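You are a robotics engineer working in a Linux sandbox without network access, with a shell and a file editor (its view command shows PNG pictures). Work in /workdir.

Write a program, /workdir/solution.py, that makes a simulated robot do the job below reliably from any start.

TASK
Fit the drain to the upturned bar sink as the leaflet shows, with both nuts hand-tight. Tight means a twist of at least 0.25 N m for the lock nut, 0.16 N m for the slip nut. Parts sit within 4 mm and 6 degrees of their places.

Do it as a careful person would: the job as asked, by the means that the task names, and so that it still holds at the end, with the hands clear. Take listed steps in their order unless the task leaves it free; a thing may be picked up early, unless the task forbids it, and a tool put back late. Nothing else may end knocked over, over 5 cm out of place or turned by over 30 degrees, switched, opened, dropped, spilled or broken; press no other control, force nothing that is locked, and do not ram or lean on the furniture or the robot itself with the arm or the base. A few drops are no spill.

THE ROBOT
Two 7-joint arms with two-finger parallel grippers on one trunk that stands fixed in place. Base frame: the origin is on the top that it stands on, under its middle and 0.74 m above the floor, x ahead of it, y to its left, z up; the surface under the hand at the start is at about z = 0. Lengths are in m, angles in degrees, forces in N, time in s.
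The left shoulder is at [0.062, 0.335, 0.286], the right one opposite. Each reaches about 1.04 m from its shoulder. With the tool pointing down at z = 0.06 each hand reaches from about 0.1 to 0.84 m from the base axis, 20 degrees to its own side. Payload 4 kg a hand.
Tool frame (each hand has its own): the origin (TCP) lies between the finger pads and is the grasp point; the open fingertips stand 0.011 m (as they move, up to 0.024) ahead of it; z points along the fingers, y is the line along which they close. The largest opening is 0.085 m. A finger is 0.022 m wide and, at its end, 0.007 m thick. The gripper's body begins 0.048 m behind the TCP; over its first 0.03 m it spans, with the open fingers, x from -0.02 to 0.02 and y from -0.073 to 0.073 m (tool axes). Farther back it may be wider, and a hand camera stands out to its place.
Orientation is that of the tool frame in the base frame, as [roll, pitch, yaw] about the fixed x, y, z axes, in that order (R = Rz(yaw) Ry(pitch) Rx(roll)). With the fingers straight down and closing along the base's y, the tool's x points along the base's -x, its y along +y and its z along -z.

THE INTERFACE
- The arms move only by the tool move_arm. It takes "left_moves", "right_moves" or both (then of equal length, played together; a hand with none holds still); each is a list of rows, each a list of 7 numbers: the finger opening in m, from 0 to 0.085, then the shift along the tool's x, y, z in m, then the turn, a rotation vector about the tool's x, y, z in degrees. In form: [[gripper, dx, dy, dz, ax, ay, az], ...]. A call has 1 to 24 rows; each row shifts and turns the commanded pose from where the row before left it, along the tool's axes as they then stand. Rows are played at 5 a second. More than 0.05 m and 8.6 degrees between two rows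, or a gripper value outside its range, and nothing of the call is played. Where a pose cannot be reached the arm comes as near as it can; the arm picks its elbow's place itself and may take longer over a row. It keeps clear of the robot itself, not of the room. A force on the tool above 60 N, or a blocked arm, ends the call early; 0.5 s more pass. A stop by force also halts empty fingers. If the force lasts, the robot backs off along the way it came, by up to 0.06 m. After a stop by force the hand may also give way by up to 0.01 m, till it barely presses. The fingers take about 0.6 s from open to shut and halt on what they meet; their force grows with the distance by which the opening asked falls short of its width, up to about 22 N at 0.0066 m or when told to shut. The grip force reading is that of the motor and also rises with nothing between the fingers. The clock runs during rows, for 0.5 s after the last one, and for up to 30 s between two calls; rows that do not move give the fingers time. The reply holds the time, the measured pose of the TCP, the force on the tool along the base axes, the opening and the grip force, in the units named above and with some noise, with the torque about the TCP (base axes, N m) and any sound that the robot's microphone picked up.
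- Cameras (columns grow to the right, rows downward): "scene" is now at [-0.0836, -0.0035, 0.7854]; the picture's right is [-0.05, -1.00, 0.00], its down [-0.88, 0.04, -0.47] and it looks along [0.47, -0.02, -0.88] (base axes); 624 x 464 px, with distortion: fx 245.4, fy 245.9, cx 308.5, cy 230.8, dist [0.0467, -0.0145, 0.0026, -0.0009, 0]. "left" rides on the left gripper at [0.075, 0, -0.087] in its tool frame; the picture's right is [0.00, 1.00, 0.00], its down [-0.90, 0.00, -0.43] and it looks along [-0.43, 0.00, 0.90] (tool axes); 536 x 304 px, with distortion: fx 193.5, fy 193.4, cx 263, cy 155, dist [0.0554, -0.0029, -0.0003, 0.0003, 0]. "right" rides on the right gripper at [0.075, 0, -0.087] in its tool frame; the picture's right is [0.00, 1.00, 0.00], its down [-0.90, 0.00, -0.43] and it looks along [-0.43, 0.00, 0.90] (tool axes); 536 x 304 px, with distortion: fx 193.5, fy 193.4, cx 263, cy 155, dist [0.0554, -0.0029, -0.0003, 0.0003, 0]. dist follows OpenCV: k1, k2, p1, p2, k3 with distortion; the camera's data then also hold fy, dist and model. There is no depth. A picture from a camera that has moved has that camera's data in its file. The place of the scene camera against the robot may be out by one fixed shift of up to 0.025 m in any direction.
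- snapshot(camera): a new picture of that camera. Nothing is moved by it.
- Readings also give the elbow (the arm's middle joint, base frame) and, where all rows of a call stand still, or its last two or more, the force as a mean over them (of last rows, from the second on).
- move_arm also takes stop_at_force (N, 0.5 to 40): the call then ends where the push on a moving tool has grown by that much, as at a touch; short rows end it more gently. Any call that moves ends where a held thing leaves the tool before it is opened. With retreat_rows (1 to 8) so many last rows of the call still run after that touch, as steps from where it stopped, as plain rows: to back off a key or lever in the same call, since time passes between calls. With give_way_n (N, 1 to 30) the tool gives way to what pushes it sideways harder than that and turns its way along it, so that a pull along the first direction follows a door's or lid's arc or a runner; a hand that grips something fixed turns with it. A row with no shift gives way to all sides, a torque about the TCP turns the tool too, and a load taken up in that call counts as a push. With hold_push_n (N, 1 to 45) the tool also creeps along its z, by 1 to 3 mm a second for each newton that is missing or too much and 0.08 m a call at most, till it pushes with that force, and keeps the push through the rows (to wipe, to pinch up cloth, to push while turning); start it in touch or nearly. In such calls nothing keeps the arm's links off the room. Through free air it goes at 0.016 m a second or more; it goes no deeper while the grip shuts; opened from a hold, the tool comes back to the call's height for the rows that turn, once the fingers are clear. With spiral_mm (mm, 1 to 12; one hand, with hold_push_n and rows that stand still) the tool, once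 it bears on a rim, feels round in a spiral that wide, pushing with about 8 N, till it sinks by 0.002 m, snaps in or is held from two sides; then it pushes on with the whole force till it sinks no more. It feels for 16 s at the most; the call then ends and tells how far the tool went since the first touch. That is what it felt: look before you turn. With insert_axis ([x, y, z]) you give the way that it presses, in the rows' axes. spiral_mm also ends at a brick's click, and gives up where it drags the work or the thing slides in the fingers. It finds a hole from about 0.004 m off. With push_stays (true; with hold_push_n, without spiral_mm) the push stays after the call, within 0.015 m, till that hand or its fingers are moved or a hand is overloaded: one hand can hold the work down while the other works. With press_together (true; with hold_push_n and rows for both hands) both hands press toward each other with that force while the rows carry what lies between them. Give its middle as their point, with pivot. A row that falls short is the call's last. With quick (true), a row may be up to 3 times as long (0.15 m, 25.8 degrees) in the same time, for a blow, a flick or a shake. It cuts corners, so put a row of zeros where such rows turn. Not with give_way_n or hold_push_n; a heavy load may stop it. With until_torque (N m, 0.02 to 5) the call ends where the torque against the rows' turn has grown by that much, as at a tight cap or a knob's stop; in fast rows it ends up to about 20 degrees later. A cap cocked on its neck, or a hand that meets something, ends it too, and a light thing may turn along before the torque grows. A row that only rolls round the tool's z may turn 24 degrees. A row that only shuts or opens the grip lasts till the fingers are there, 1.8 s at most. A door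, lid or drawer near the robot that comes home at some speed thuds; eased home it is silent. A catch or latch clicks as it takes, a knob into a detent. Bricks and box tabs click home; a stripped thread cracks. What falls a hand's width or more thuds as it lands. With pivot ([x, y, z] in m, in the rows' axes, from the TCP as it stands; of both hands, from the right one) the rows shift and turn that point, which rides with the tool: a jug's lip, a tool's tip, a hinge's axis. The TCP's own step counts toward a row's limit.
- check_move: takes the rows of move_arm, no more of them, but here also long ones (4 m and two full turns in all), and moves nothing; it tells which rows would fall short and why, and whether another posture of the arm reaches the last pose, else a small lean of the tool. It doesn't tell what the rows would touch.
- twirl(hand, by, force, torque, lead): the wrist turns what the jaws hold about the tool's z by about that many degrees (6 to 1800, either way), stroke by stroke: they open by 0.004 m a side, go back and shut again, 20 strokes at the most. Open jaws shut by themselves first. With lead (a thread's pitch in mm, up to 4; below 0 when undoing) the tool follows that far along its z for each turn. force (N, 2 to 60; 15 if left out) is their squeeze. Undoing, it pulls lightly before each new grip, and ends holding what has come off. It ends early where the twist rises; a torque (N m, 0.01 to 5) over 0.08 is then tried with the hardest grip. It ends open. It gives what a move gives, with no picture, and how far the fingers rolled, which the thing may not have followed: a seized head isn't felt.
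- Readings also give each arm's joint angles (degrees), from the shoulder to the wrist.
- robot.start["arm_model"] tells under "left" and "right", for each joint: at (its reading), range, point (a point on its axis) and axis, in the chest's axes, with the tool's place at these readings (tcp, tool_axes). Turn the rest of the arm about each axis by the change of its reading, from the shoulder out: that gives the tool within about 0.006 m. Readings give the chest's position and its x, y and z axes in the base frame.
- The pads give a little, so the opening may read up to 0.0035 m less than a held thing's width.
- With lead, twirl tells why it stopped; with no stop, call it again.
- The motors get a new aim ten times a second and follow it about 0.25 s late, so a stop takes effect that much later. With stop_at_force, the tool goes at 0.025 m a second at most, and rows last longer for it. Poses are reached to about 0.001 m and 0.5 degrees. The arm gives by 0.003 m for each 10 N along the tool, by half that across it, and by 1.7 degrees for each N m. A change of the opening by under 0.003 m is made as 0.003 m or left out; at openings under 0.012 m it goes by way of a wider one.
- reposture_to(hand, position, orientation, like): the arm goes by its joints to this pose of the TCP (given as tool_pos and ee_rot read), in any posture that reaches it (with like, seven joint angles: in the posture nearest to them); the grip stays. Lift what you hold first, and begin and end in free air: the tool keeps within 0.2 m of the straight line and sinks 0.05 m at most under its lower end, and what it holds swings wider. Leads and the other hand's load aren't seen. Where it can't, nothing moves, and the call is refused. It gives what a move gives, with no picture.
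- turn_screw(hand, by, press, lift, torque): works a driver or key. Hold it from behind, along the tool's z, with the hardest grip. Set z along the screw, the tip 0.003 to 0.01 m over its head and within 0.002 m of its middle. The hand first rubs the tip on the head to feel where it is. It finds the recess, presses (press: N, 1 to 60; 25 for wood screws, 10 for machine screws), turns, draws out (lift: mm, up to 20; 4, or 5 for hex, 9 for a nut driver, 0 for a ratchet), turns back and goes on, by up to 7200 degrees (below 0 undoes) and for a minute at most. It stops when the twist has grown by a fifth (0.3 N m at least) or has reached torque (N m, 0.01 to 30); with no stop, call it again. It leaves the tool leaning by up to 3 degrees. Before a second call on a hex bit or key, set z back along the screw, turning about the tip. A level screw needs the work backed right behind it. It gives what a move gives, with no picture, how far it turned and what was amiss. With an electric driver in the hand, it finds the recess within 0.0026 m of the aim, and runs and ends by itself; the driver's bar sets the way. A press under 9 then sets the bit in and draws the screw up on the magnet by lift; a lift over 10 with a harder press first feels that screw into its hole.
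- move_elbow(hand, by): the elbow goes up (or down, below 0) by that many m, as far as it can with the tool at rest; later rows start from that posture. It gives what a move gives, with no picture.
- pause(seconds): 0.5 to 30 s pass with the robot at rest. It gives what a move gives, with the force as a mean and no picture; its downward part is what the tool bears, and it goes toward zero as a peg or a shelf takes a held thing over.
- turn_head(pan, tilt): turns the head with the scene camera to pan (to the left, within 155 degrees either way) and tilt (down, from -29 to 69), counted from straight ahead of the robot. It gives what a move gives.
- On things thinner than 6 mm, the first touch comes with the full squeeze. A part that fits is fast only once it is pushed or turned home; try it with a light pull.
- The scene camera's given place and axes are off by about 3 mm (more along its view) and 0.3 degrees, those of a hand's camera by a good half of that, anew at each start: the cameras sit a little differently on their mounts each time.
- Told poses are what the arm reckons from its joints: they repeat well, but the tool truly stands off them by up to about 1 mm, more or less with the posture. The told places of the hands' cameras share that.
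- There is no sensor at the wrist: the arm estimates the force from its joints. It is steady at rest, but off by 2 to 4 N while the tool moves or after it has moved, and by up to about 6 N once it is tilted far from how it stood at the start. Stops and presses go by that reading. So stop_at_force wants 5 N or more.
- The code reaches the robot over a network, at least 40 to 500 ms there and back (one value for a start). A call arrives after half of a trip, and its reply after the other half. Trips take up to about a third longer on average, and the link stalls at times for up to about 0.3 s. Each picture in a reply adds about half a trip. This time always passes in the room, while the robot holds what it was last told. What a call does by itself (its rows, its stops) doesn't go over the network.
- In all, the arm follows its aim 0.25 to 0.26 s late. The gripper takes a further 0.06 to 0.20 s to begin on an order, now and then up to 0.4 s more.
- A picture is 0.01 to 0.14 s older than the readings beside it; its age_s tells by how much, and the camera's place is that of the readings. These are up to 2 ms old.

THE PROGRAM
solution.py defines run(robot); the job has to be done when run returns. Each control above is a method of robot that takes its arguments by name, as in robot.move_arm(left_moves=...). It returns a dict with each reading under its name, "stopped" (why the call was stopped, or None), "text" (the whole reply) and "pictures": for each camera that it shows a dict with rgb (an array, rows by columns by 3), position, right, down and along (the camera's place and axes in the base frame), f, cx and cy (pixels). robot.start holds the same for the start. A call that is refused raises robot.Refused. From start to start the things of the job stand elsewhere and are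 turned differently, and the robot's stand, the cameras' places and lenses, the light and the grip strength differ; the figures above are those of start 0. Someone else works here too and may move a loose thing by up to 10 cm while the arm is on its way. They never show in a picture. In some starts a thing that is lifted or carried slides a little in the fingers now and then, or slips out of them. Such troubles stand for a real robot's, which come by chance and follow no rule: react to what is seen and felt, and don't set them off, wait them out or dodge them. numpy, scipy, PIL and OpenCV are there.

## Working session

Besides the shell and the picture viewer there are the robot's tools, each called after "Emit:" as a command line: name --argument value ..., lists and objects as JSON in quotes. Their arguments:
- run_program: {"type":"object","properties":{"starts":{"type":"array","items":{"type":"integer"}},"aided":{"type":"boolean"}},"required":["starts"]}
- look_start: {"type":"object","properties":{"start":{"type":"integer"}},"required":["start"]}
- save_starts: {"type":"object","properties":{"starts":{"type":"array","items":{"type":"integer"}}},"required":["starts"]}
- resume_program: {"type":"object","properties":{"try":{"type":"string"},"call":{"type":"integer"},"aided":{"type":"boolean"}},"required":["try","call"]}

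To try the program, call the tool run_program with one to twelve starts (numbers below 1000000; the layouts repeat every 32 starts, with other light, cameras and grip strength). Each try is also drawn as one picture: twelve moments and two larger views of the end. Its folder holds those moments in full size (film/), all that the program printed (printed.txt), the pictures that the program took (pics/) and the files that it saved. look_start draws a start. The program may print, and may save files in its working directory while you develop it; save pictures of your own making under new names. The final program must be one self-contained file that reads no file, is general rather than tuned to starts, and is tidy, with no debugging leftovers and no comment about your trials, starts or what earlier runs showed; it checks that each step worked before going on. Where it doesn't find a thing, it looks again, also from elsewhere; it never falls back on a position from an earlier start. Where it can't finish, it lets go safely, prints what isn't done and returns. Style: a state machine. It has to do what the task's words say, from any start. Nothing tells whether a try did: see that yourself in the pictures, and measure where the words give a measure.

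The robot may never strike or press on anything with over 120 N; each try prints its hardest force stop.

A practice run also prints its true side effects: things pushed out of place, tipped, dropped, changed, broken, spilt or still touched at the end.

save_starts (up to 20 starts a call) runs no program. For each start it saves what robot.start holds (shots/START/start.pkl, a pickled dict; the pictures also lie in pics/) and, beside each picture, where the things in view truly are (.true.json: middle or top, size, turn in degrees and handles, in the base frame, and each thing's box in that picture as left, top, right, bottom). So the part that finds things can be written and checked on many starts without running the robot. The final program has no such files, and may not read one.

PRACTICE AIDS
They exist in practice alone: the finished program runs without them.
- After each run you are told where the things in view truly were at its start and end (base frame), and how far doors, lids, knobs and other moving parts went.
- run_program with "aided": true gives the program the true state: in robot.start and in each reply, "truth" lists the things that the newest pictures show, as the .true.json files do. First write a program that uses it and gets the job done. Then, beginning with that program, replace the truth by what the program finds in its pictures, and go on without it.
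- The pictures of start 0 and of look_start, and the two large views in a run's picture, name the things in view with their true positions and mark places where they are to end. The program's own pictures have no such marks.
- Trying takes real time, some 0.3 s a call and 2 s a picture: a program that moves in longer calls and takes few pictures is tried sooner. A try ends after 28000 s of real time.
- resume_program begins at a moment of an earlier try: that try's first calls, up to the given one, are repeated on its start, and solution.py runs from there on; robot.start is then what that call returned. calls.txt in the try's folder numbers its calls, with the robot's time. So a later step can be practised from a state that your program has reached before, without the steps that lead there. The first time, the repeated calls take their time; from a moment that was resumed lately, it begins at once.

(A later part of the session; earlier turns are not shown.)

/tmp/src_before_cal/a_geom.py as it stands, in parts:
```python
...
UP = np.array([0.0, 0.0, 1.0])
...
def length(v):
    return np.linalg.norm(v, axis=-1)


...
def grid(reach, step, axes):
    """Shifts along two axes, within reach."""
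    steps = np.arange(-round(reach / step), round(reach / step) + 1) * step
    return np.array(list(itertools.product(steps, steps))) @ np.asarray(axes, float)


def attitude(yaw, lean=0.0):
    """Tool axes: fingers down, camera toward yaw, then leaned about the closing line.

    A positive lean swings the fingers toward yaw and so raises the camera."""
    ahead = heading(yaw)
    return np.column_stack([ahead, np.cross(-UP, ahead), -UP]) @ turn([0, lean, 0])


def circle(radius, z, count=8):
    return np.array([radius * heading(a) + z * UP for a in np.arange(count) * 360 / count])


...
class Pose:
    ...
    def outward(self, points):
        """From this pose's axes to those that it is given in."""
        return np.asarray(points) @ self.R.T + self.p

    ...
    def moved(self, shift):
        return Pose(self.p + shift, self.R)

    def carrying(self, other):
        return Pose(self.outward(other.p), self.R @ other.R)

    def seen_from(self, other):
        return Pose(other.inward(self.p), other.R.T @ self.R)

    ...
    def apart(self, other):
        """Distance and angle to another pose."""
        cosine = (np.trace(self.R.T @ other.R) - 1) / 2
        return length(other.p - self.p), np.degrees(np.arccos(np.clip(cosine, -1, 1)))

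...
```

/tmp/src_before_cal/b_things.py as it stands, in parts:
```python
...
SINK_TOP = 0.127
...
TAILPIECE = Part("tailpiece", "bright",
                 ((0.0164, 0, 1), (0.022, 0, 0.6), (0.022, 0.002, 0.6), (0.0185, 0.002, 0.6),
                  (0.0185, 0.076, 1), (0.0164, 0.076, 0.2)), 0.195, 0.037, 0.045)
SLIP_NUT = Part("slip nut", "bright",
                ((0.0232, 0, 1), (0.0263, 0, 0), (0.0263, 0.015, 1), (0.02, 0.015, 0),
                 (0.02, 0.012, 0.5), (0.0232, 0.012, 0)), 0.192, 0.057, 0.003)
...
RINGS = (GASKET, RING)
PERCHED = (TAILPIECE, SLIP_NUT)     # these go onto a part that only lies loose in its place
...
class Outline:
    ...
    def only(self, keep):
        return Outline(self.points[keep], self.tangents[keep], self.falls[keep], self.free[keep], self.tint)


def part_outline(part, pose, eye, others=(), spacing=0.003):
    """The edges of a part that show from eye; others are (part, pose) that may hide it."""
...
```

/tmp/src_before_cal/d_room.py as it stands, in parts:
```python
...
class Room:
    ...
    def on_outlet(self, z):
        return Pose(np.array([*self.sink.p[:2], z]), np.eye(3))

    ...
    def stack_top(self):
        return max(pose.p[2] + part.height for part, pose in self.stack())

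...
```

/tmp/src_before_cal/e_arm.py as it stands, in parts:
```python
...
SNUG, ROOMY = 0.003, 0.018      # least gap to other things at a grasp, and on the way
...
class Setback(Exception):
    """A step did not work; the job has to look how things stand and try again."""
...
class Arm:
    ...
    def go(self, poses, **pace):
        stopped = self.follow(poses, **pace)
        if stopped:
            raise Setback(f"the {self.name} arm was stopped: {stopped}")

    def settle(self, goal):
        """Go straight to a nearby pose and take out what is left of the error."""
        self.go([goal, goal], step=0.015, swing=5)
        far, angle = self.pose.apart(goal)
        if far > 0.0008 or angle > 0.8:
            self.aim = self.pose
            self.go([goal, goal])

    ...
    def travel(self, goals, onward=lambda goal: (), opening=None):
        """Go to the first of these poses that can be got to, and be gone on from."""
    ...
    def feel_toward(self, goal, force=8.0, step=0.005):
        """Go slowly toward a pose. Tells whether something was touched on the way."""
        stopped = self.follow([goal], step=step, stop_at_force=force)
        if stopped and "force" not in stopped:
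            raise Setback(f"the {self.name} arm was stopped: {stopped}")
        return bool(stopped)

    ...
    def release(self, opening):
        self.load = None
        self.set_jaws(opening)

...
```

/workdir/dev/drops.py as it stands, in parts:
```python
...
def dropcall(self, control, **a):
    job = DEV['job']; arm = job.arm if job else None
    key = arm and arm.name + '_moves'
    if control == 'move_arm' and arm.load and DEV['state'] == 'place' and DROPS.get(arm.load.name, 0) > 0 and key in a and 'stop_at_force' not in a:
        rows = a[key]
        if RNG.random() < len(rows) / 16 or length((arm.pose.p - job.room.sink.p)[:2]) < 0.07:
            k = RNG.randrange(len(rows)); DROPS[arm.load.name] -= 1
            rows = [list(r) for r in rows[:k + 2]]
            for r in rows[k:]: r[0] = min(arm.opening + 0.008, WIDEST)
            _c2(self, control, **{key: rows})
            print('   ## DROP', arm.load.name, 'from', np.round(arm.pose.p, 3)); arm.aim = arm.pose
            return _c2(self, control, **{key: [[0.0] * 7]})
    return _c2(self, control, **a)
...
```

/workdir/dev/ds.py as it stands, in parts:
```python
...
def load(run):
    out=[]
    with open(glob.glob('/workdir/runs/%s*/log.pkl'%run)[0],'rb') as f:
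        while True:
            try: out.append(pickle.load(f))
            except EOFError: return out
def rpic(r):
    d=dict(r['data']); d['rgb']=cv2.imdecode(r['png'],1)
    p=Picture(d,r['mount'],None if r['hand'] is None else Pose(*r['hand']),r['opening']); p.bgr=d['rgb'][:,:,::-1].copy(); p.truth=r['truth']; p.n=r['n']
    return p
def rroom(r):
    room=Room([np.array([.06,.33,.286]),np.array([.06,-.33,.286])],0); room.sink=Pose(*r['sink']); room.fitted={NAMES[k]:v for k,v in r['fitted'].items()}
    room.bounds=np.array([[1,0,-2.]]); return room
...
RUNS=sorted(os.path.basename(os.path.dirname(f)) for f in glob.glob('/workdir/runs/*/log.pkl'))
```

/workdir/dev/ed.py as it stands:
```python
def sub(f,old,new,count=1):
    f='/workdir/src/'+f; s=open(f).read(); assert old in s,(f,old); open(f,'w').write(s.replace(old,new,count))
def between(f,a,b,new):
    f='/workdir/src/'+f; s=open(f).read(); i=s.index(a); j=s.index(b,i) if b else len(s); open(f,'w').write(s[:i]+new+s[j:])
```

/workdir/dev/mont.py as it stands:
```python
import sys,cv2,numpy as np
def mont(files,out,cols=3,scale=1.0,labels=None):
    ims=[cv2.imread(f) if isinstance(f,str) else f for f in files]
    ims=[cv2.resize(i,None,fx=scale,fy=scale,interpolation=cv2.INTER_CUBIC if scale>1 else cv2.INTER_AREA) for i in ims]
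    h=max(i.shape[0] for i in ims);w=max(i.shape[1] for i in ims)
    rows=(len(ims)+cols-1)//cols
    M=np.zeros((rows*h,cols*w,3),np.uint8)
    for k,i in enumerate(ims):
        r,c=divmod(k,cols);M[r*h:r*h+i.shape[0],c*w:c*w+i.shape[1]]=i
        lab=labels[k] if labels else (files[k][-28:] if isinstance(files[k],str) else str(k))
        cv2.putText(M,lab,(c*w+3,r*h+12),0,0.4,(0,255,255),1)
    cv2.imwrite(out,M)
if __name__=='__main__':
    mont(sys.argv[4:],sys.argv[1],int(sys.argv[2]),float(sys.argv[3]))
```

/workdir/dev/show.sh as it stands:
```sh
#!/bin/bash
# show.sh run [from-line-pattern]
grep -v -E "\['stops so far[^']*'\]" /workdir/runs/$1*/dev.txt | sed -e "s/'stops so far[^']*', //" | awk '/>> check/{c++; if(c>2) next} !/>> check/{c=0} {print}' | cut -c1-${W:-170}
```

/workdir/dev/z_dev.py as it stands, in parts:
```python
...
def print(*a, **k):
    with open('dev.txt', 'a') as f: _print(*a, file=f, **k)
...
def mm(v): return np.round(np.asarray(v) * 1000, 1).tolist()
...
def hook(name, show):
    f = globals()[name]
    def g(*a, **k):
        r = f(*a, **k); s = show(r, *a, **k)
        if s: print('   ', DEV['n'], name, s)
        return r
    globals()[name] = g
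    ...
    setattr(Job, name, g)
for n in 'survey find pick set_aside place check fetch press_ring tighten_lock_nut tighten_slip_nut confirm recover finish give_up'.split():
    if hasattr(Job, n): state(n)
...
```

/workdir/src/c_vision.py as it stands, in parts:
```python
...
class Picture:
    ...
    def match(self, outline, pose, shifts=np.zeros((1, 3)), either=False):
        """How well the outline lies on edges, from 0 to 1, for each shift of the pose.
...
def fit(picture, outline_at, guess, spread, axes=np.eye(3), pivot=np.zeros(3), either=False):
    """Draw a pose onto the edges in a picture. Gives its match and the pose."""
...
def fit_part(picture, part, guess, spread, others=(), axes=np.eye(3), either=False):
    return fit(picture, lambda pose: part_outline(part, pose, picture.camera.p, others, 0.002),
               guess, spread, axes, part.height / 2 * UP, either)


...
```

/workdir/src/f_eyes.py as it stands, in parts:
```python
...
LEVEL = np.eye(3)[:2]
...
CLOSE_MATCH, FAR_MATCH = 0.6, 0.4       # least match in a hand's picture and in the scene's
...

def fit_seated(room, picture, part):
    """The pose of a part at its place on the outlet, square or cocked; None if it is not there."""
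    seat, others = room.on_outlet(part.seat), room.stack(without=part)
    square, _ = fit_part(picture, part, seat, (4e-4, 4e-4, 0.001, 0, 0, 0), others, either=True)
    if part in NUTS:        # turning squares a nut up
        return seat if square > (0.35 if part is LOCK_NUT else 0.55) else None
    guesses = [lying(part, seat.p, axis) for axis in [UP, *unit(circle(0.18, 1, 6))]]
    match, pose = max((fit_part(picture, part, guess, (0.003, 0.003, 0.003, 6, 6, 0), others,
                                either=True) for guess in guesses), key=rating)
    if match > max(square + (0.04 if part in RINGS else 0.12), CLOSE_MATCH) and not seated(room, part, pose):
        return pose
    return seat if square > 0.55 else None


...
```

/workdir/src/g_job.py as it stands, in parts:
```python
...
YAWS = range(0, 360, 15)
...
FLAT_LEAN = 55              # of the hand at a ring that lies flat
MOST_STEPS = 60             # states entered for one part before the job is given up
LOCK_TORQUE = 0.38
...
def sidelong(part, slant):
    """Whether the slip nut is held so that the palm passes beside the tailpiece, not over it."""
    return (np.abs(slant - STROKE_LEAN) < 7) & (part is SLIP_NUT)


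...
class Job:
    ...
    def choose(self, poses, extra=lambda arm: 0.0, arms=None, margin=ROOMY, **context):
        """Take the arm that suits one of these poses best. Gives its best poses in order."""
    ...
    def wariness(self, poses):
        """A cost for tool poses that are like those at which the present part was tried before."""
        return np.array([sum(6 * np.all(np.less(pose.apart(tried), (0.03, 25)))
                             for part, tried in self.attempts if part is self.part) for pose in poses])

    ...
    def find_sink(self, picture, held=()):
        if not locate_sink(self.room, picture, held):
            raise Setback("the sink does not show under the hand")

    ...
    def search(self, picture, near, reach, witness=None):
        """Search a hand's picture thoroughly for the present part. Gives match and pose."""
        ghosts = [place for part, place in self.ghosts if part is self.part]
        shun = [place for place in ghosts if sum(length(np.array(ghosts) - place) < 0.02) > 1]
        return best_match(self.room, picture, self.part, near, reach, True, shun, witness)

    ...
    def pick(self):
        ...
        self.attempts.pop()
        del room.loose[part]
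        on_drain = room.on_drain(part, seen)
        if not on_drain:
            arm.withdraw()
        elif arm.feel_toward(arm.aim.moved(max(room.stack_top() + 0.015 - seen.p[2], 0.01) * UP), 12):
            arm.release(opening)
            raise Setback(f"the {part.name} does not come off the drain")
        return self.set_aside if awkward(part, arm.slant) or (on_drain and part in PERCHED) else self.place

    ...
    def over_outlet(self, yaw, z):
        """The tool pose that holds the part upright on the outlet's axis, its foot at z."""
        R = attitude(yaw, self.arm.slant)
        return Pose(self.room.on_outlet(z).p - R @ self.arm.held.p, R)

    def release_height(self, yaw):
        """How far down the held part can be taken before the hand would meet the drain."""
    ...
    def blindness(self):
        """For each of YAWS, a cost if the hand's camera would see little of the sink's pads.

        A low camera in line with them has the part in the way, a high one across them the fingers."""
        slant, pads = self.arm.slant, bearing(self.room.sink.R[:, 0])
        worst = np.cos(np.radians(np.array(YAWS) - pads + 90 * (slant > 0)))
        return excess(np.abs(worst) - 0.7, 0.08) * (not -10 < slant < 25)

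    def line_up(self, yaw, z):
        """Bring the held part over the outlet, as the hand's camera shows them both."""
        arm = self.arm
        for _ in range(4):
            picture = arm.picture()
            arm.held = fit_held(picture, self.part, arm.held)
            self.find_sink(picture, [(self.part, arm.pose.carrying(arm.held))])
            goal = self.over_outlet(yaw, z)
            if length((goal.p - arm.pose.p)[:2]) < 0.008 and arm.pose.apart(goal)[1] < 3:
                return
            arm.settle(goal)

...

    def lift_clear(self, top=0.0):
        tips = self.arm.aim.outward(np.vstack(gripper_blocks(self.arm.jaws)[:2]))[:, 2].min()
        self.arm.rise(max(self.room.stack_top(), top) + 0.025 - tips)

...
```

```bash
cd /workdir/dev && cat > t.py <<'EOF'
from ds import *
def v(s): return np.array(eval(s))
ims=[]
for run in [x for x in RUNS if x[:3] in('053','085')]:
    L={r['n']:r for r in load(run)}; st=None
    for l in open('/workdir/runs/%s/dev.txt'%run):
        m=re.match(r'== (\w+) \[(.*)\]',l)
        if m: st=m.groups(); n=None
        if st!=('place','slip nut'): continue
        m=re.search(r'(\d+) locate_sink True (\[.*?\])',l)
        if m and n is None: n=int(m.group(1)); s=v(m.group(2))/1000
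        m=re.search(r'feel_toward (\w+) left (\[.*?\]).*foot (.*)',l)
        if m:
            r=L[n]; p=rpic(r); room=rroom(r); room.sink=Pose(np.array([*s,SINK_TOP]),room.sink.R)
            held=p.hand.carrying(Pose(*r['held'])); seat=room.on_outlet(TAILPIECE.seat); ax=attitude(p.hand.yaw)
            def outline(pose):
                o=part_outline(TAILPIECE,pose,p.camera.p,[(SLIP_NUT,held)],0.002)
                return o.only((o.points[:,2]>0.075)&(length(o.points[:,:2])<0.017))
            sh=grid(0.004,0.0005,LEVEL); me=p.match(outline(seat),seat,sh)
            mt,pose=fit(p,outline,seat.moved(sh[me.argmax()]),(0.003,0.003,0,0,0,0))
            d=(pose.p-seat.p)@ax*1000
            mn,nut=fit_part(p,SLIP_NUT,held,(0.0015,0.0015,0,0,0,0),(),ax,True)
            e=(nut.p-held.p)@ax*1000
            T=r['truth']; c=lambda k:np.array(T[k]['centre']) if k in T else np.full(3,np.nan)
            f=lambda x:np.round(x[:2],1)
            print(run[4:],'%2.0f'%p.hand.lean,'%.2f %.2f'%(mt,mn),'tube-sink',f(d),'true',f((c('tailpiece')-c('bar sink'))@ax*1000),T.get('tailpiece',{}).get('tilt'),'| nut-tube',f(e-d),'model',f((held.p-seat.p)@ax*1000),'true',f((c('slip nut')-c('tailpiece'))@ax*1000),T.get('slip nut',{}).get('tilt'),'CATCH'*(float(m.group(3))>0.24))
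            break
EOF
python3 t.py
```

```text
start50 40 0.98 0.78 tube-sink [ 0. -1.] true [-0.3 -1. ] 0 | nut-tube [-0.3  1.1] model [-0.1 -1. ] true [0.3 1. ] 0 
start51 40 0.98 0.85 tube-sink [ 0.3 -1. ] true [ 0.7 -1.2] 0 | nut-tube [-0.4 -0. ] model [-0.8 -0.4] true [-1.   0.3] 0 
start53 40 0.98 0.74 tube-sink [-0.1 -0.2] true [0. 0.] 0 | nut-tube [0.1 0.1] model [0.6 0.4] true [ 1. -0.] 0 
start54 40 0.99 0.81 tube-sink [0.  0.1] true [-0.3 -1. ] 0 | nut-tube [0.3 0.6] model [-0.8  0.6] true [-0.7  1.2] 0 
start55 40 0.98 0.83 tube-sink [ 0.5 -0.3] true [ 1.  -0.3] 0 | nut-tube [-0.6 -0.8] model [0.1 1. ] true [-1.   0.3] 0 
start57 40 0.99 0.83 tube-sink [0.7 1.1] true [0.3 1. ] 0 | nut-tube [-1.  -0.5] model [-0.4 -1.3] true [-1.5 -1.7] 0 CATCH
start58 40 0.99 0.84 tube-sink [-0.6 -0.6] true [0. 0.] 0 | nut-tube [ 0.5 -0.5] model [-1.4 -0.8] true [-1. -1.] 0 
start59 40 0.99 0.82 tube-sink [-0.2  1.5] true [-0.  1.] 0 | nut-tube [-1.1 -0.7] model [-0.1  0.6] true [-1. -0.] 1 
start60 40 0.99 0.77 tube-sink [-0.4 -0.7] true [ 1. -1.] 0 | nut-tube [1.4 0.1] model [-0.5  0.9] true [1. 1.] 0 
start61 40 0.99 0.81 tube-sink [ 0.8 -0.3] true [ 0.7 -1.2] 0 | nut-tube [-0.2  0.3] model [-0.   0.6] true [0. 0.] 0 
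start62 40 0.98 0.63 tube-sink [-0.6  0.9] true [-1.   0.3] 0 | nut-tube [-0.3 -1.6] model [0.7 1.1] true [0. 0.] 7 
start64 40 0.97 0.76 tube-sink [-0.7 -0.8] true [-1. -0.] 0 | nut-tube [0.7 0. ] model [-0.5  0. ] true [1. 0.] 0 
start65 40 0.99 0.72 tube-sink [-0.1  0.9] true [-0.3  1. ] 0 | nut-tube [ 0.7 -0.3] model [-0.4 -1.1] true [ 0.5 -1.9] 0 
start66 40 0.98 0.75 tube-sink [0.4 1.3] true [0. 0.] 0 | nut-tube [-0.2 -0.4] model [ 0.3 -1.1] true [ 0.3 -1. ] 0 
start67 40 0.98 0.85 tube-sink [-0.  -0.2] true [0. 0.] 0 | nut-tube [ 0.7 -0.8] model [-0.4  0.7] true [ 0.9 -0.5] 0 
start68 40 0.99 0.83 tube-sink [-0.2  0.5] true [0.5 0.9] 0 | nut-tube [ 0.3 -0.8] model [0.2 0.5] true [ 0.9 -0.5] 0 
start69 40 0.99 0.81 tube-sink [1.  0.6] true [0.5 0.9] 0 | nut-tube [0.5 0.2] model [-0.8 -0.5] true [0. 0.] 0 
start70 40 0.98 0.74 tube-sink [-0.3  0.2] true [-1.2 -0.7] 0 | nut-tube [-0.2  0.9] model [-0.3  0.7] true [-0.5  2.2] 0 
start71 40 0.99 0.81 tube-sink [ 1.  -0.3] true [ 1. -0.] 0 | nut-tube [-0.3  0. ] model [-1.2 -0.4] true [-2. -1.] 0 
start72 40 0.98 0.82 tube-sink [0.4 0.8] true [0.5 0.9] 0 | nut-tube [ 0.4 -0.9] model [0.2 0.3] true [ 0.9 -0.5] 0 
start73 40 0.99 0.78 tube-sink [0.3 0.5] true [1.4 0.4] 0 | nut-tube [1.2 0.3] model [-0.3 -0.4] true [1.4 0.4] 0 CATCH
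start74 41 0.98 0.75 tube-sink [-0.8  0.3] true [-1.2 -0.7] 0 | nut-tube [ 1.1 -1.4] model [-0.4  0. ] true [ 1.7 -1.5] 0 CATCH
start75 40 0.99 0.81 tube-sink [1.  0.1] true [ 1.  -0.3] 0 | nut-tube [-1.2 -0.2] model [0.  0.2] true [-1.2 -0.7] 0 
start76 40 0.98 0.50 tube-sink [-0.9 -0.3] true [-1.  0.] 0 | nut-tube [ 0.1 -0.3] model [-0.2  2.2] true [-2.  1.] 0 CATCH
```

```bash
cd /workdir/dev && cat > t2.py <<'EOF'
from ds import *
def v(s): return np.array(eval(s))
E={}
for run in [x for x in RUNS if x[:3] in('053','085')]:
    L={r['n']:r for r in load(run)}; st=None
    for l in open('/workdir/runs/%s/dev.txt'%run):
        m=re.match(r'== (\w+) \[(.*)\]',l)
        if m: st=m.groups(); n=None
        if st!=('place','slip nut'): continue
        m=re.search(r'(\d+) locate_sink True (\[.*?\])',l)
        if m and n is None: n=int(m.group(1)); s=v(m.group(2))/1000
        m=re.search(r'feel_toward (\w+) left (\[.*?\]).*foot (.*)',l)
        if m:
            r=L[n]; p=rpic(r); room=rroom(r); room.sink=Pose(np.array([*s,SINK_TOP]),room.sink.R)
            held=p.hand.carrying(Pose(*r['held'])); seat=room.on_outlet(TAILPIECE.seat); ax=attitude(p.hand.yaw)
            def outline(pose):
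                o=part_outline(TAILPIECE,pose,p.camera.p,[(SLIP_NUT,held)],0.002)
                return o.only((o.points[:,2]>0.075)&(length(o.points[:,:2])<0.017))
            sh=grid(0.004,0.0005,LEVEL); me=p.match(outline(seat),seat,sh)
            mt,pose=fit(p,outline,seat.moved(sh[me.argmax()]),(0.003,0.003,0,0,0,0))
            T=r['truth']; c=lambda k:np.array(T[k]['centre']) if k in T else np.full(3,np.nan)
            def lip(pose):
                o=part_outline(SLIP_NUT,pose,p.camera.p,(),0.002)
                return o.only(length(o.points[:,:2])<0.021)
            nuts={'model':held,'lat':fit_part(p,SLIP_NUT,held,(0.0015,0.0015,0,0,0,0),(),ax,True)[1],'latz':fit_part(p,SLIP_NUT,held,(0.0015,0.0015,0.002,0,0,0),(),ax,True)[1],
                  'latF':fit_part(p,SLIP_NUT,held,(0.0015,0.0015,0,0,0,0),(),ax,False)[1],'lip':fit(p,lip,held,(0.0015,0.0015,0,0,0,0),ax,either=True)[1]}
            for k,nut in nuts.items():
                mid=nut.outward(0.0075*UP)
                E.setdefault(k+' -sink',[]).append(((mid-seat.p)-(c('slip nut')-c('bar sink')))@ax*1000)
                E.setdefault(k+' -tube',[]).append(((mid-pose.p)-(c('slip nut')-c('tailpiece')))@ax*1000)
                E.setdefault(k+' -sink as tube',[]).append(((mid-seat.p)-(c('slip nut')-c('tailpiece')))@ax*1000)
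            break
for k,e in E.items():
    e=np.array(e)[:,:2]; print('%-22s'%k,'mean',np.round(e.mean(0),2),'rms',np.round(np.sqrt((e**2).mean(0)),2),'max',np.round(length(e).max(),1))
EOF
python3 t2.py
```

```text
model -sink            mean [-0.27  0.3 ] rms [1.26 0.95] max 3.2
model -tube            mean [-0.23  0.11] rms [1.05 0.95] max 3.0
model -sink as tube    mean [-0.17  0.25] rms [1.02 0.9 ] max 2.5
lat -sink              mean [-0.12  0.2 ] rms [0.78 0.7 ] max 2.1
lat -tube              mean [-0.08  0.01] rms [0.56 0.51] max 2.1
lat -sink as tube      mean [-0.02  0.15] rms [0.79 0.85] max 2.0
latz -sink             mean [0.1  0.27] rms [0.78 0.73] max 2.2
latz -tube             mean [0.13 0.08] rms [0.57 0.49] max 2.2
latz -sink as tube     mean [0.19 0.22] rms [0.8  0.92] max 2.0
latF -sink             mean [0.   0.16] rms [0.85 0.64] max 2.2
latF -tube             mean [ 0.04 -0.03] rms [0.66 0.48] max 2.2
latF -sink as tube     mean [0.1  0.11] rms [0.82 0.8 ] max 2.0
lip -sink              mean [0.04 0.22] rms [1.17 0.76] max 3.7
lip -tube              mean [0.07 0.03] rms [1.09 0.58] max 3.7
lip -sink as tube      mean [0.13 0.17] rms [1.04 0.89] max 2.8
```

```bash
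cd /workdir/dev && cat ed.py && cat > e.py <<'EOF'
from ed import *
sub('f_eyes.py','''def fit_seated(room, picture, part):''','''def fit_from_above(picture, part, held):
    """Where a held part now is in the tool frame, seen along its axis, so that no tilt shows."""
    match, pose = fit_part(picture, part, picture.hand.carrying(held), (0.0015, 0.0015, 0, 0, 0, 0),
                           either=True)
    return pose.seen_from(picture.hand) if match > 0.45 else held


def tube_offset(room, picture, nut):
    """How far the tailpiece, seen through the slip nut, is off the outlet's axis; None if gone."""
    def mouth(pose):
        outline = part_outline(TAILPIECE, pose, picture.camera.p, [(SLIP_NUT, nut)], 0.002)
        return outline.only((outline.points[:, 2] > 0.075) & (length(outline.points[:, :2]) < 0.017))

    seat, shifts = room.on_outlet(TAILPIECE.seat), grid(0.004, 0.0005, LEVEL)
    guess = seat.moved(shifts[picture.match(mouth(seat), seat, shifts).argmax()])
    match, pose = fit(picture, mouth, guess, (0.003, 0.003, 0, 0, 0, 0))
    return pose.p - seat.p if match > CLOSE_MATCH else None


def fit_seated(room, picture, part):''')
between('g_job.py','    def line_up(self','    def lift_clear(self','''    def line_up(self, yaw, refit):
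        """Bring the held part over the outlet, as the hand's camera shows them both.

        Gives the last picture."""
        arm = self.arm
        for _ in range(4):
            picture = arm.picture()
            arm.held = refit(picture, self.part, arm.held)
            self.find_sink(picture, [(self.part, arm.pose.carrying(arm.held))])
            goal = self.over_outlet(yaw, self.room.stack_top() + HOVER)
            if length((goal.p - arm.pose.p)[:2]) < 0.008 and arm.pose.apart(goal)[1] < 3:
                break
            arm.settle(goal)
        return picture

    def carry(self):
        """Take the held part over the outlet."""
        arm = self.arm
        poses = [self.over_outlet(yaw, self.room.stack_top() + HOVER) for yaw in YAWS]
        goals = self.choose(poses, lambda arm: self.blindness() + self.wariness(poses), [arm], SNUG)
        arm.travel(goals, lambda goal: [self.over_outlet(goal.yaw, self.release_height(goal.yaw))])
        self.attempts.append((self.part, arm.aim))
        return self.slip_over if sidelong(self.part, arm.slant) else self.lower

    def lower(self):
        """Lower the held part onto the outlet; where it catches, try again a little aside."""
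        arm, part, yaw, top = self.arm, self.part, self.arm.aim.yaw, self.room.stack_top()
        for shift in [np.zeros(3), *circle(0.0012, 0, 4), *circle(0.0022, 0, 6)]:
            self.line_up(yaw, fit_held)
            lowest = self.release_height(yaw)
            arm.settle(self.over_outlet(yaw, top + 0.009).moved(shift))
            press = 0.004 * (lowest == part.seat)
            arm.feel_toward(self.over_outlet(yaw, lowest - press).moved(shift), force=7, step=0.003)
            if arm.pose.outward(arm.held.p)[2] < lowest + 0.004:
                return self.leave
            arm.go([self.over_outlet(yaw, top + 0.015)], step=0.01)
        print(f"The {part.name} does not go on as it is held.")
        return self.set_aside

    def slip_over(self):
        """Pass the slip nut down the tailpiece, which may stand a little aside, onto its thread."""
        arm, yaw, top = self.arm, self.arm.aim.yaw, self.room.stack_top()
        picture = self.line_up(yaw, fit_from_above)
        offset = tube_offset(self.room, picture, picture.hand.carrying(arm.held))
        if offset is None:
            raise Setback("the tailpiece does not show under the slip nut")
        arm.settle(self.over_outlet(yaw, top - 0.005).moved(offset))
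        arm.feel_toward(self.over_outlet(yaw, SLIP_NUT.seat - 0.004), force=7, step=0.003)
        if arm.pose.outward(arm.held.p)[2] > SLIP_NUT.seat + 0.015:
            raise Setback("the slip nut caught on the tailpiece")
        return self.leave

    def leave(self):
        """Let the part go on the outlet and lift the hand off it."""
        arm, part = self.arm, self.part
        self.room.last_seen[part] = self.room.on_outlet(part.seat).p
        arm.release(0.017 if part in RINGS else arm.opening + 0.014)
        self.lift_clear(part.seat + part.height)
        return self.check

''')
sub('g_job.py','''(on_drain and part in PERCHED) else self.place''','''(on_drain and part in PERCHED) else self.carry''')
sub('g_job.py','''MOST_STEPS = 60  ''','''HOVER = 0.025               # of a held part over the drain, while the camera lines them up
MOST_STEPS = 80  ''')
EOF
python3 e.py && grep -n "self.place\|MOST_STEPS =" ../src/g_job.py; sed -i "s/set_aside place check/set_aside carry lower slip_over check/" z_dev.py; sed -i "s/DEV\['state'\] == 'place'/DEV['state'] == 'carry'/" drops.py
cat >> z_dev.py <<'EOF'
hook('fit_from_above', _held)
hook('tube_offset', lambda r, room, picture, nut: 'NONE (does not show)' if r is None else str(mm(r)))
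EOF
```

```text
def sub(f,old,new,count=1):
    f='/workdir/src/'+f; s=open(f).read(); assert old in s,(f,old); open(f,'w').write(s.replace(old,new,count))
def between(f,a,b,new):
    f='/workdir/src/'+f; s=open(f).read(); i=s.index(a); j=s.index(b,i) if b else len(s); open(f,'w').write(s[:i]+new+s[j:])
8:MOST_STEPS = 80             # states entered for one part before the job is given up
```

```bash
cd /workdir && W=190 dev/show.sh 085_start74 | awk '/friction ring/{f=1} f' | head -60; grep -n -i "leaflet" runs/085_start74/printed.txt | head
```

```text
== find [friction ring] call 77 t=128
    80 right travel [0.27  0.21  0.175] yaw 90 lean 0 q [68, 43, -1, 68, 1, 70, 21]
    81 best_match friction ring e3 0.97 at [270.4, 160.3, 18.0] tilt 0 err [-1.6, 0.3, -0.0] (true tilt 0)
== fetch [friction ring] call 81 t=132
== pick [friction ring] call 81 t=132
    84 right travel [0.317 0.143 0.118] yaw 80 lean 8 q [59, 37, -1, 92, -3, 44, 22]
    85 again 0.97 at [270.6, 159.9, 18.0] tilt 0 err [-1.4, -0.1, -0.0] (true tilt 0)
    87 right feel_toward False left [-0.4, -0.7, 0.2] F [0.4, -0.7, 1.7]
    88 right feel_toward False left [-0.5, -0.6, 0.4] F [0.3, -0.2, 1.9]
    89 again 0.91 at [271.4, 160.1, 18.0] tilt 0 err [-0.6, 0.1, -0.0] (true tilt 0)
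    90 right grasp opening 0.0125 force 32.3 held [-5.1, -48.5, 17.8] slant 8
== place [friction ring] call 92 t=147
     >> 94 move_arm ['stopped in row 5 (right hand): the held thing left the tool; the commanded pose is now the measured one']
Setback: the friction ring slipped out of the jaws.
== recover [friction ring] call 94 t=149
== find [friction ring] call 95 t=150
    102 left travel [0.18 0.45 0.38] yaw 45 lean 0 q [-37, -20, 5, 109, 1, 92, -3]
    105 right travel [0.297 0.127 0.181] yaw 75 lean 10 q [62, 28, 1, 95, -3, 47, 16]
    106 best_match friction ring e3 0.97 at [372.6, 142.6, 13.2] tilt 10 err [-3.2, 1.6, 4.2] (true tilt 10)
== fetch [friction ring] call 106 t=165
== pick [friction ring] call 106 t=165
    109 right travel [0.342 0.137 0.12 ] yaw 90 lean 6 q [48, 43, -8, 80, -7, 59, 40]
    110 again 0.98 at [374.0, 141.6, 9.3] tilt 10 err [-1.9, 0.7, 0.2] (true tilt 10)
    112 right feel_toward False left [0.6, 0.5, 0.8] F [0.7, 0.2, 1.2]
    113 right feel_toward False left [0.5, 0.4, 0.2] F [0.0, -0.6, 2.3]
    114 again 0.97 at [374.4, 141.5, 9.3] tilt 10 err [-1.4, 0.5, 0.2] (true tilt 10)
    115 right grasp opening 0.0115 force 33.3 held [-4.0, 48.5, 18.0] slant 8
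== place [friction ring] call 117 t=181
   ## NEAR 118 right place {'drain leaflet': (np.float64(0.0), [0.384, 0.145, 0.113])}
    122 right travel [ 0.26  -0.078  0.236] yaw 90 lean 8 q [42, 3, -4, 118, -6, 54, 47]
    123 fit_held SLIDE [2.7, -1.4, 1.7] 1.2  at [306.7, -76.8, 217.0] tilt 1 err [-0.4, -0.8, -1.0] (true tilt 1)
    123 locate_sink True [308.6, -79.9] yaw 89.9 err [-1.4, 0.1]
    126 right feel_toward False left [0.1, 0.1, -0.3] F [1.1, -0.4, 2.2] foot 0.1651
== check [friction ring] call 128 t=200
    131 right travel [ 0.309 -0.037  0.235] yaw 90 lean -12 q [54, 21, -2, 95, 7, 73, 32]
    132 locate_sink True [308.9, -80.2] yaw 90.0 err [-1.1, -0.2]
    132 fit_seated friction ring [0.0, 0.0, 0.0] tilt 0 true [0.309, -0.079, 0.131] [0.13, 0.132] tilt 0 yaw -107.0
== find [lock shell] call 132 t=203
    136 right travel [ 0.47  -0.503  0.175] yaw 60 lean 0 q [-14, 26, 14, 99, -7, 56, 90]
    137 best_match lock shell e3 0.89 at [422.8, -544.7, 0.0] tilt 0 err [-1.2, 0.3, 0.0] (true tilt 0)
== fetch [lock shell] call 137 t=211
== pick [lock shell] call 137 t=211
    140 right travel [ 0.423 -0.545  0.128] yaw 45 lean 0 q [-18, 29, 18, 107, -12, 46, 87]
    141 again 0.91 at [422.8, -544.7, 0.0] tilt 0 err [-1.2, 0.3, 0.0] (true tilt 0)
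    143 right feel_toward False left [0.1, 0.0, 1.7] F [0.0, -0.9, 0.6]
    146 again 0.94 at [423.0, -544.8, -0.0] tilt 0 err [-1.0, 0.2, -0.0] (true tilt 0)
    147 right grasp opening 0.0580 force 32.8 held [-0.0, 0.0, 52.4] slant -0
== place [lock shell] call 149 t=229
    153 right travel [ 0.309 -0.08   0.27 ] yaw 45 lean -0 q [47, 8, 2, 104, 0, 67, 1]
    154 fit_held kept at [309.0, -80.5, 219.3] tilt 0 err [-0.1, -0.6, -0.7] (true tilt 0)
    154 locate_sink True [308.6, -79.9] yaw 90.0 err [-1.4, 0.1]
     >> 157 move_arm ['stopped in row 24 (right hand): the force on the tool changed by as much as was asked; the commanded pose now ']
    157 right feel_toward True left [-0.5, 0.2, -3.8] F [0.4, -1.9, 0.7] foot 0.1318
== check [lock shell] call 159 t=247
    162 right travel [ 0.339 -0.05   0.237] yaw 45 lean -12 q [48, 24, 4, 90, -2, 78, 2]
    163 locate_sink True [308.8, -80.1] yaw 90.0 err [-1.2, -0.1]
    163 fit_seated lock shell [0.0, 0.0, 0.0] tilt 0 true [0.31, -0.08, 0.153] [0.131, 0.174] tilt 0 yaw 179.0
== find [lock nut] call 163 t=250
    167 right travel [ 0.275 -0.262  0.175] yaw 45 lean 0 q [28, 0, 11, 135, 0, 46, 27]
    168 best_match lock nut e3 0.86 at [221.4, -299.4, 0.0] tilt 0 err [-2.6, -0.4, -0.5] (true tilt 0)
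```

```bash
cd /workdir && W=170 dev/show.sh 085_start71 | awk '/tailpiece washer/{f=1} f' | head -50
```

```text
== find [tailpiece washer] call 213 t=439
    218 right travel [-0.03   0.117  0.238] yaw 45 lean 0 q [94, 24, -11, 89, 5, 67, -61]
    219 best_match tailpiece washer e3 0.98 at [-87.0, 60.0, 0.0] tilt 0 err [0.0, -1.0, -0.2] (true tilt 0)
== fetch [tailpiece washer] call 219 t=447
== pick [tailpiece washer] call 219 t=447
    226 right travel [ 0.265 -0.685  0.38 ] yaw -60 lean 0 q [-57, 13, 4, 78, -1, 89, 1]
    230 left travel [ 0.309 -0.213  0.256] yaw -128 lean 25 q [50, 36, -6, 71, -22, 67, 81]
    234 left travel [ 0.28  -0.209  0.256] yaw -68 lean 25 q [80, 24, 17, 92, -12, 40, 10]
    239 left travel [ 0.263 -0.232  0.256] yaw -8 lean 25 q [97, 38, 28, 71, 7, 65, -70]
    240 mount_error 3 views [0.3, 2.1, 4.5] [-0.17  0.   -0.  ] sink [291.7, -235.8]
    249 left travel [-0.109  0.082  0.099] yaw 135 lean -24 q [148, 24, -1, 131, 41, 38, 40]
    250 again 0.98 at [-86.0, 59.4, -0.0] tilt 0 err [1.0, -1.6, -0.3] (true tilt 0)
    253 left feel_toward False left [0.5, 0.0, 0.3] F [0.6, 0.7, 0.7]
    255 again 0.96 at [-85.9, 59.6, -0.0] tilt 0 err [1.1, -1.4, -0.3] (true tilt 0)
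    256 left grasp opening 0.0344 force 27.7 held [11.9, 0.0, 28.4] slant -24
== place [tailpiece washer] call 258 t=508
     >> check  8, 9, 10, 11, 12, 13 (row 5: the arm would meet the robot's body; short by 0.039 m and 4.0 degrees; another posture of the arm reaches the last pose)
     >> check , 11, 12, 13, 14, 15 (row 5: the arm would meet the robot's body; short by 0.025 m and 17.0 degrees; another posture of the arm reaches the last pose)
Setback: the left hand has no way to where it is needed.
== recover [tailpiece washer] call 262 t=508
== set_aside [tailpiece washer] call 264 t=510
     >> check , 10, 11, 12, 13, 14 (row 5: the arm would meet the robot's body; short by 0.018 m and 19.0 degrees; another posture of the arm reaches the last pose)
     >> check 9, 10, 11, 12, 13, 14 (row 4: the arm would meet the robot's body; short by 0.014 m and 4.0 degrees; another posture of the arm reaches the last pose)
    271 left travel [-0.013  0.162  0.073] yaw -150 lean -24 q [126, 29, -4, 134, 16, 41, 7]
    272 left feel_toward False left [0.7, -0.6, 0.9] F [1.3, 0.3, 0.2] foot 0.0001
== find [tailpiece washer] call 274 t=526
    278 left travel [-0.056  0.138  0.175] yaw -150 lean 0 q [117, 1, -4, 135, 0, 45, 30]
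    279 best_match tailpiece washer e3 0.98 at [-12.8, 161.7, 0.0] tilt 0 err [1.2, -1.3, -0.2] (true tilt 0)
== fetch [tailpiece washer] call 279 t=532
== pick [tailpiece washer] call 279 t=532
    285 left travel [0.224 0.286 0.38 ] yaw -15 lean 0 q [48, -23, 18, 109, 7, 92, -16]
    292 right travel [-0.013  0.162  0.104] yaw 15 lean 0 q [88, 39, -16, 92, 13, 50, -94]
    293 again 0.99 at [-14.4, 161.1, 0.0] tilt 0 err [-0.4, -1.9, -0.2] (true tilt 0)
    295 right feel_toward False left [-0.3, -0.2, 0.5] F [0.5, -0.2, -0.9]
    297 again 0.97 at [-14.4, 161.1, -0.0] tilt 0 err [-0.4, -1.9, -0.3] (true tilt 0)
    298 right grasp opening 0.0333 force 27.5 held [-0.3, 0.0, 28.5] slant -0
== place [tailpiece washer] call 300 t=574
    304 left travel [0.301 0.265 0.38 ] yaw -15 lean 0 q [22, -9, 6, 101, 1, 88, -1]
    308 right travel [ 0.292 -0.236  0.246] yaw 15 lean -0 q [19, -3, -2, 122, 0, 62, -7]
    309 fit_held kept at [291.7, -235.4, 217.5] tilt 0 err [-1.3, -0.3, 0.3] (true tilt 0)
    309 locate_sink True [291.1, -236.0] yaw 134.9 err [0.1, -1.0]
     >> 312 move_arm ['stopped in row 6 (right hand): the force on the tool changed by as much as was asked; the commanded pose now l']
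    312 right feel_toward True left [-0.5, 0.6, -6.1] F [0.3, 0.0, -0.8] foot 0.1931
== check [tailpiece washer] call 314 t=593
    317 right travel [ 0.332 -0.225  0.296] yaw 15 lean -12 q [19, 8, -2, 101, -1, 83, -5]
    318 locate_sink True [291.1, -236.1] yaw 134.8 err [0.1, -1.1]
    318 fit_seated tailpiece washer [0.0, 0.0, 0.0] tilt 0 true [0.292, -0.236, 0.198] [0.19, 0.206] tilt 4 yaw 0.0
== find [tailpiece] call 318 t=595
    322 right travel [ 0.125 -0.114  0.175] yaw 15 lean 0 q [47, 1, -26, 134, 1, 45, -58]
    323 best_match tailpiece e3 0.86 at [77.7, -127.1, 0.0] tilt 0 err [-0.3, -1.1, 0.0] (true tilt 0)
```

```bash
cd /workdir/dev && cat > t.py <<'EOF'
from ds import *
L=load('085_start74')
ims=[]
for r in L:
    if r['n'] in (1,2,3,4,5,6,7,8,106,110) and len(ims)<4:
        p=rpic(r); print(r['n'],r['state'],r['hand'] is None); ims.append(cv2.resize(p.bgr,(624,int(624*p.bgr.shape[0]/p.bgr.shape[1]))))
        if 'drain leaflet' in r['truth']: print(r['truth']['drain leaflet'])
H=max(i.shape[0] for i in ims); ims=[np.pad(i,((0,H-i.shape[0]),(0,0),(0,0))) for i in ims]
while len(ims)<4: ims.append(ims[0]*0)
cv2.imwrite('m.png',np.vstack([np.hstack(ims[:2]),np.hstack(ims[2:])]))
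EOF
python3 t.py
```

```text
1 survey True
106 find False
{'name': 'drain leaflet', 'centre': [0.531, 0.306, 0.133], 'size': [0.42, 0.193, 0.265], 'yaw': -87.0, 'tilt': 0, 'foot_top_z': [0.0, 0.265]}
110 pick False
{'name': 'drain leaflet', 'centre': [0.531, 0.306, 0.133], 'size': [0.42, 0.193, 0.265], 'yaw': -87.0, 'tilt': 0, 'foot_top_z': [0.0, 0.265]}
```

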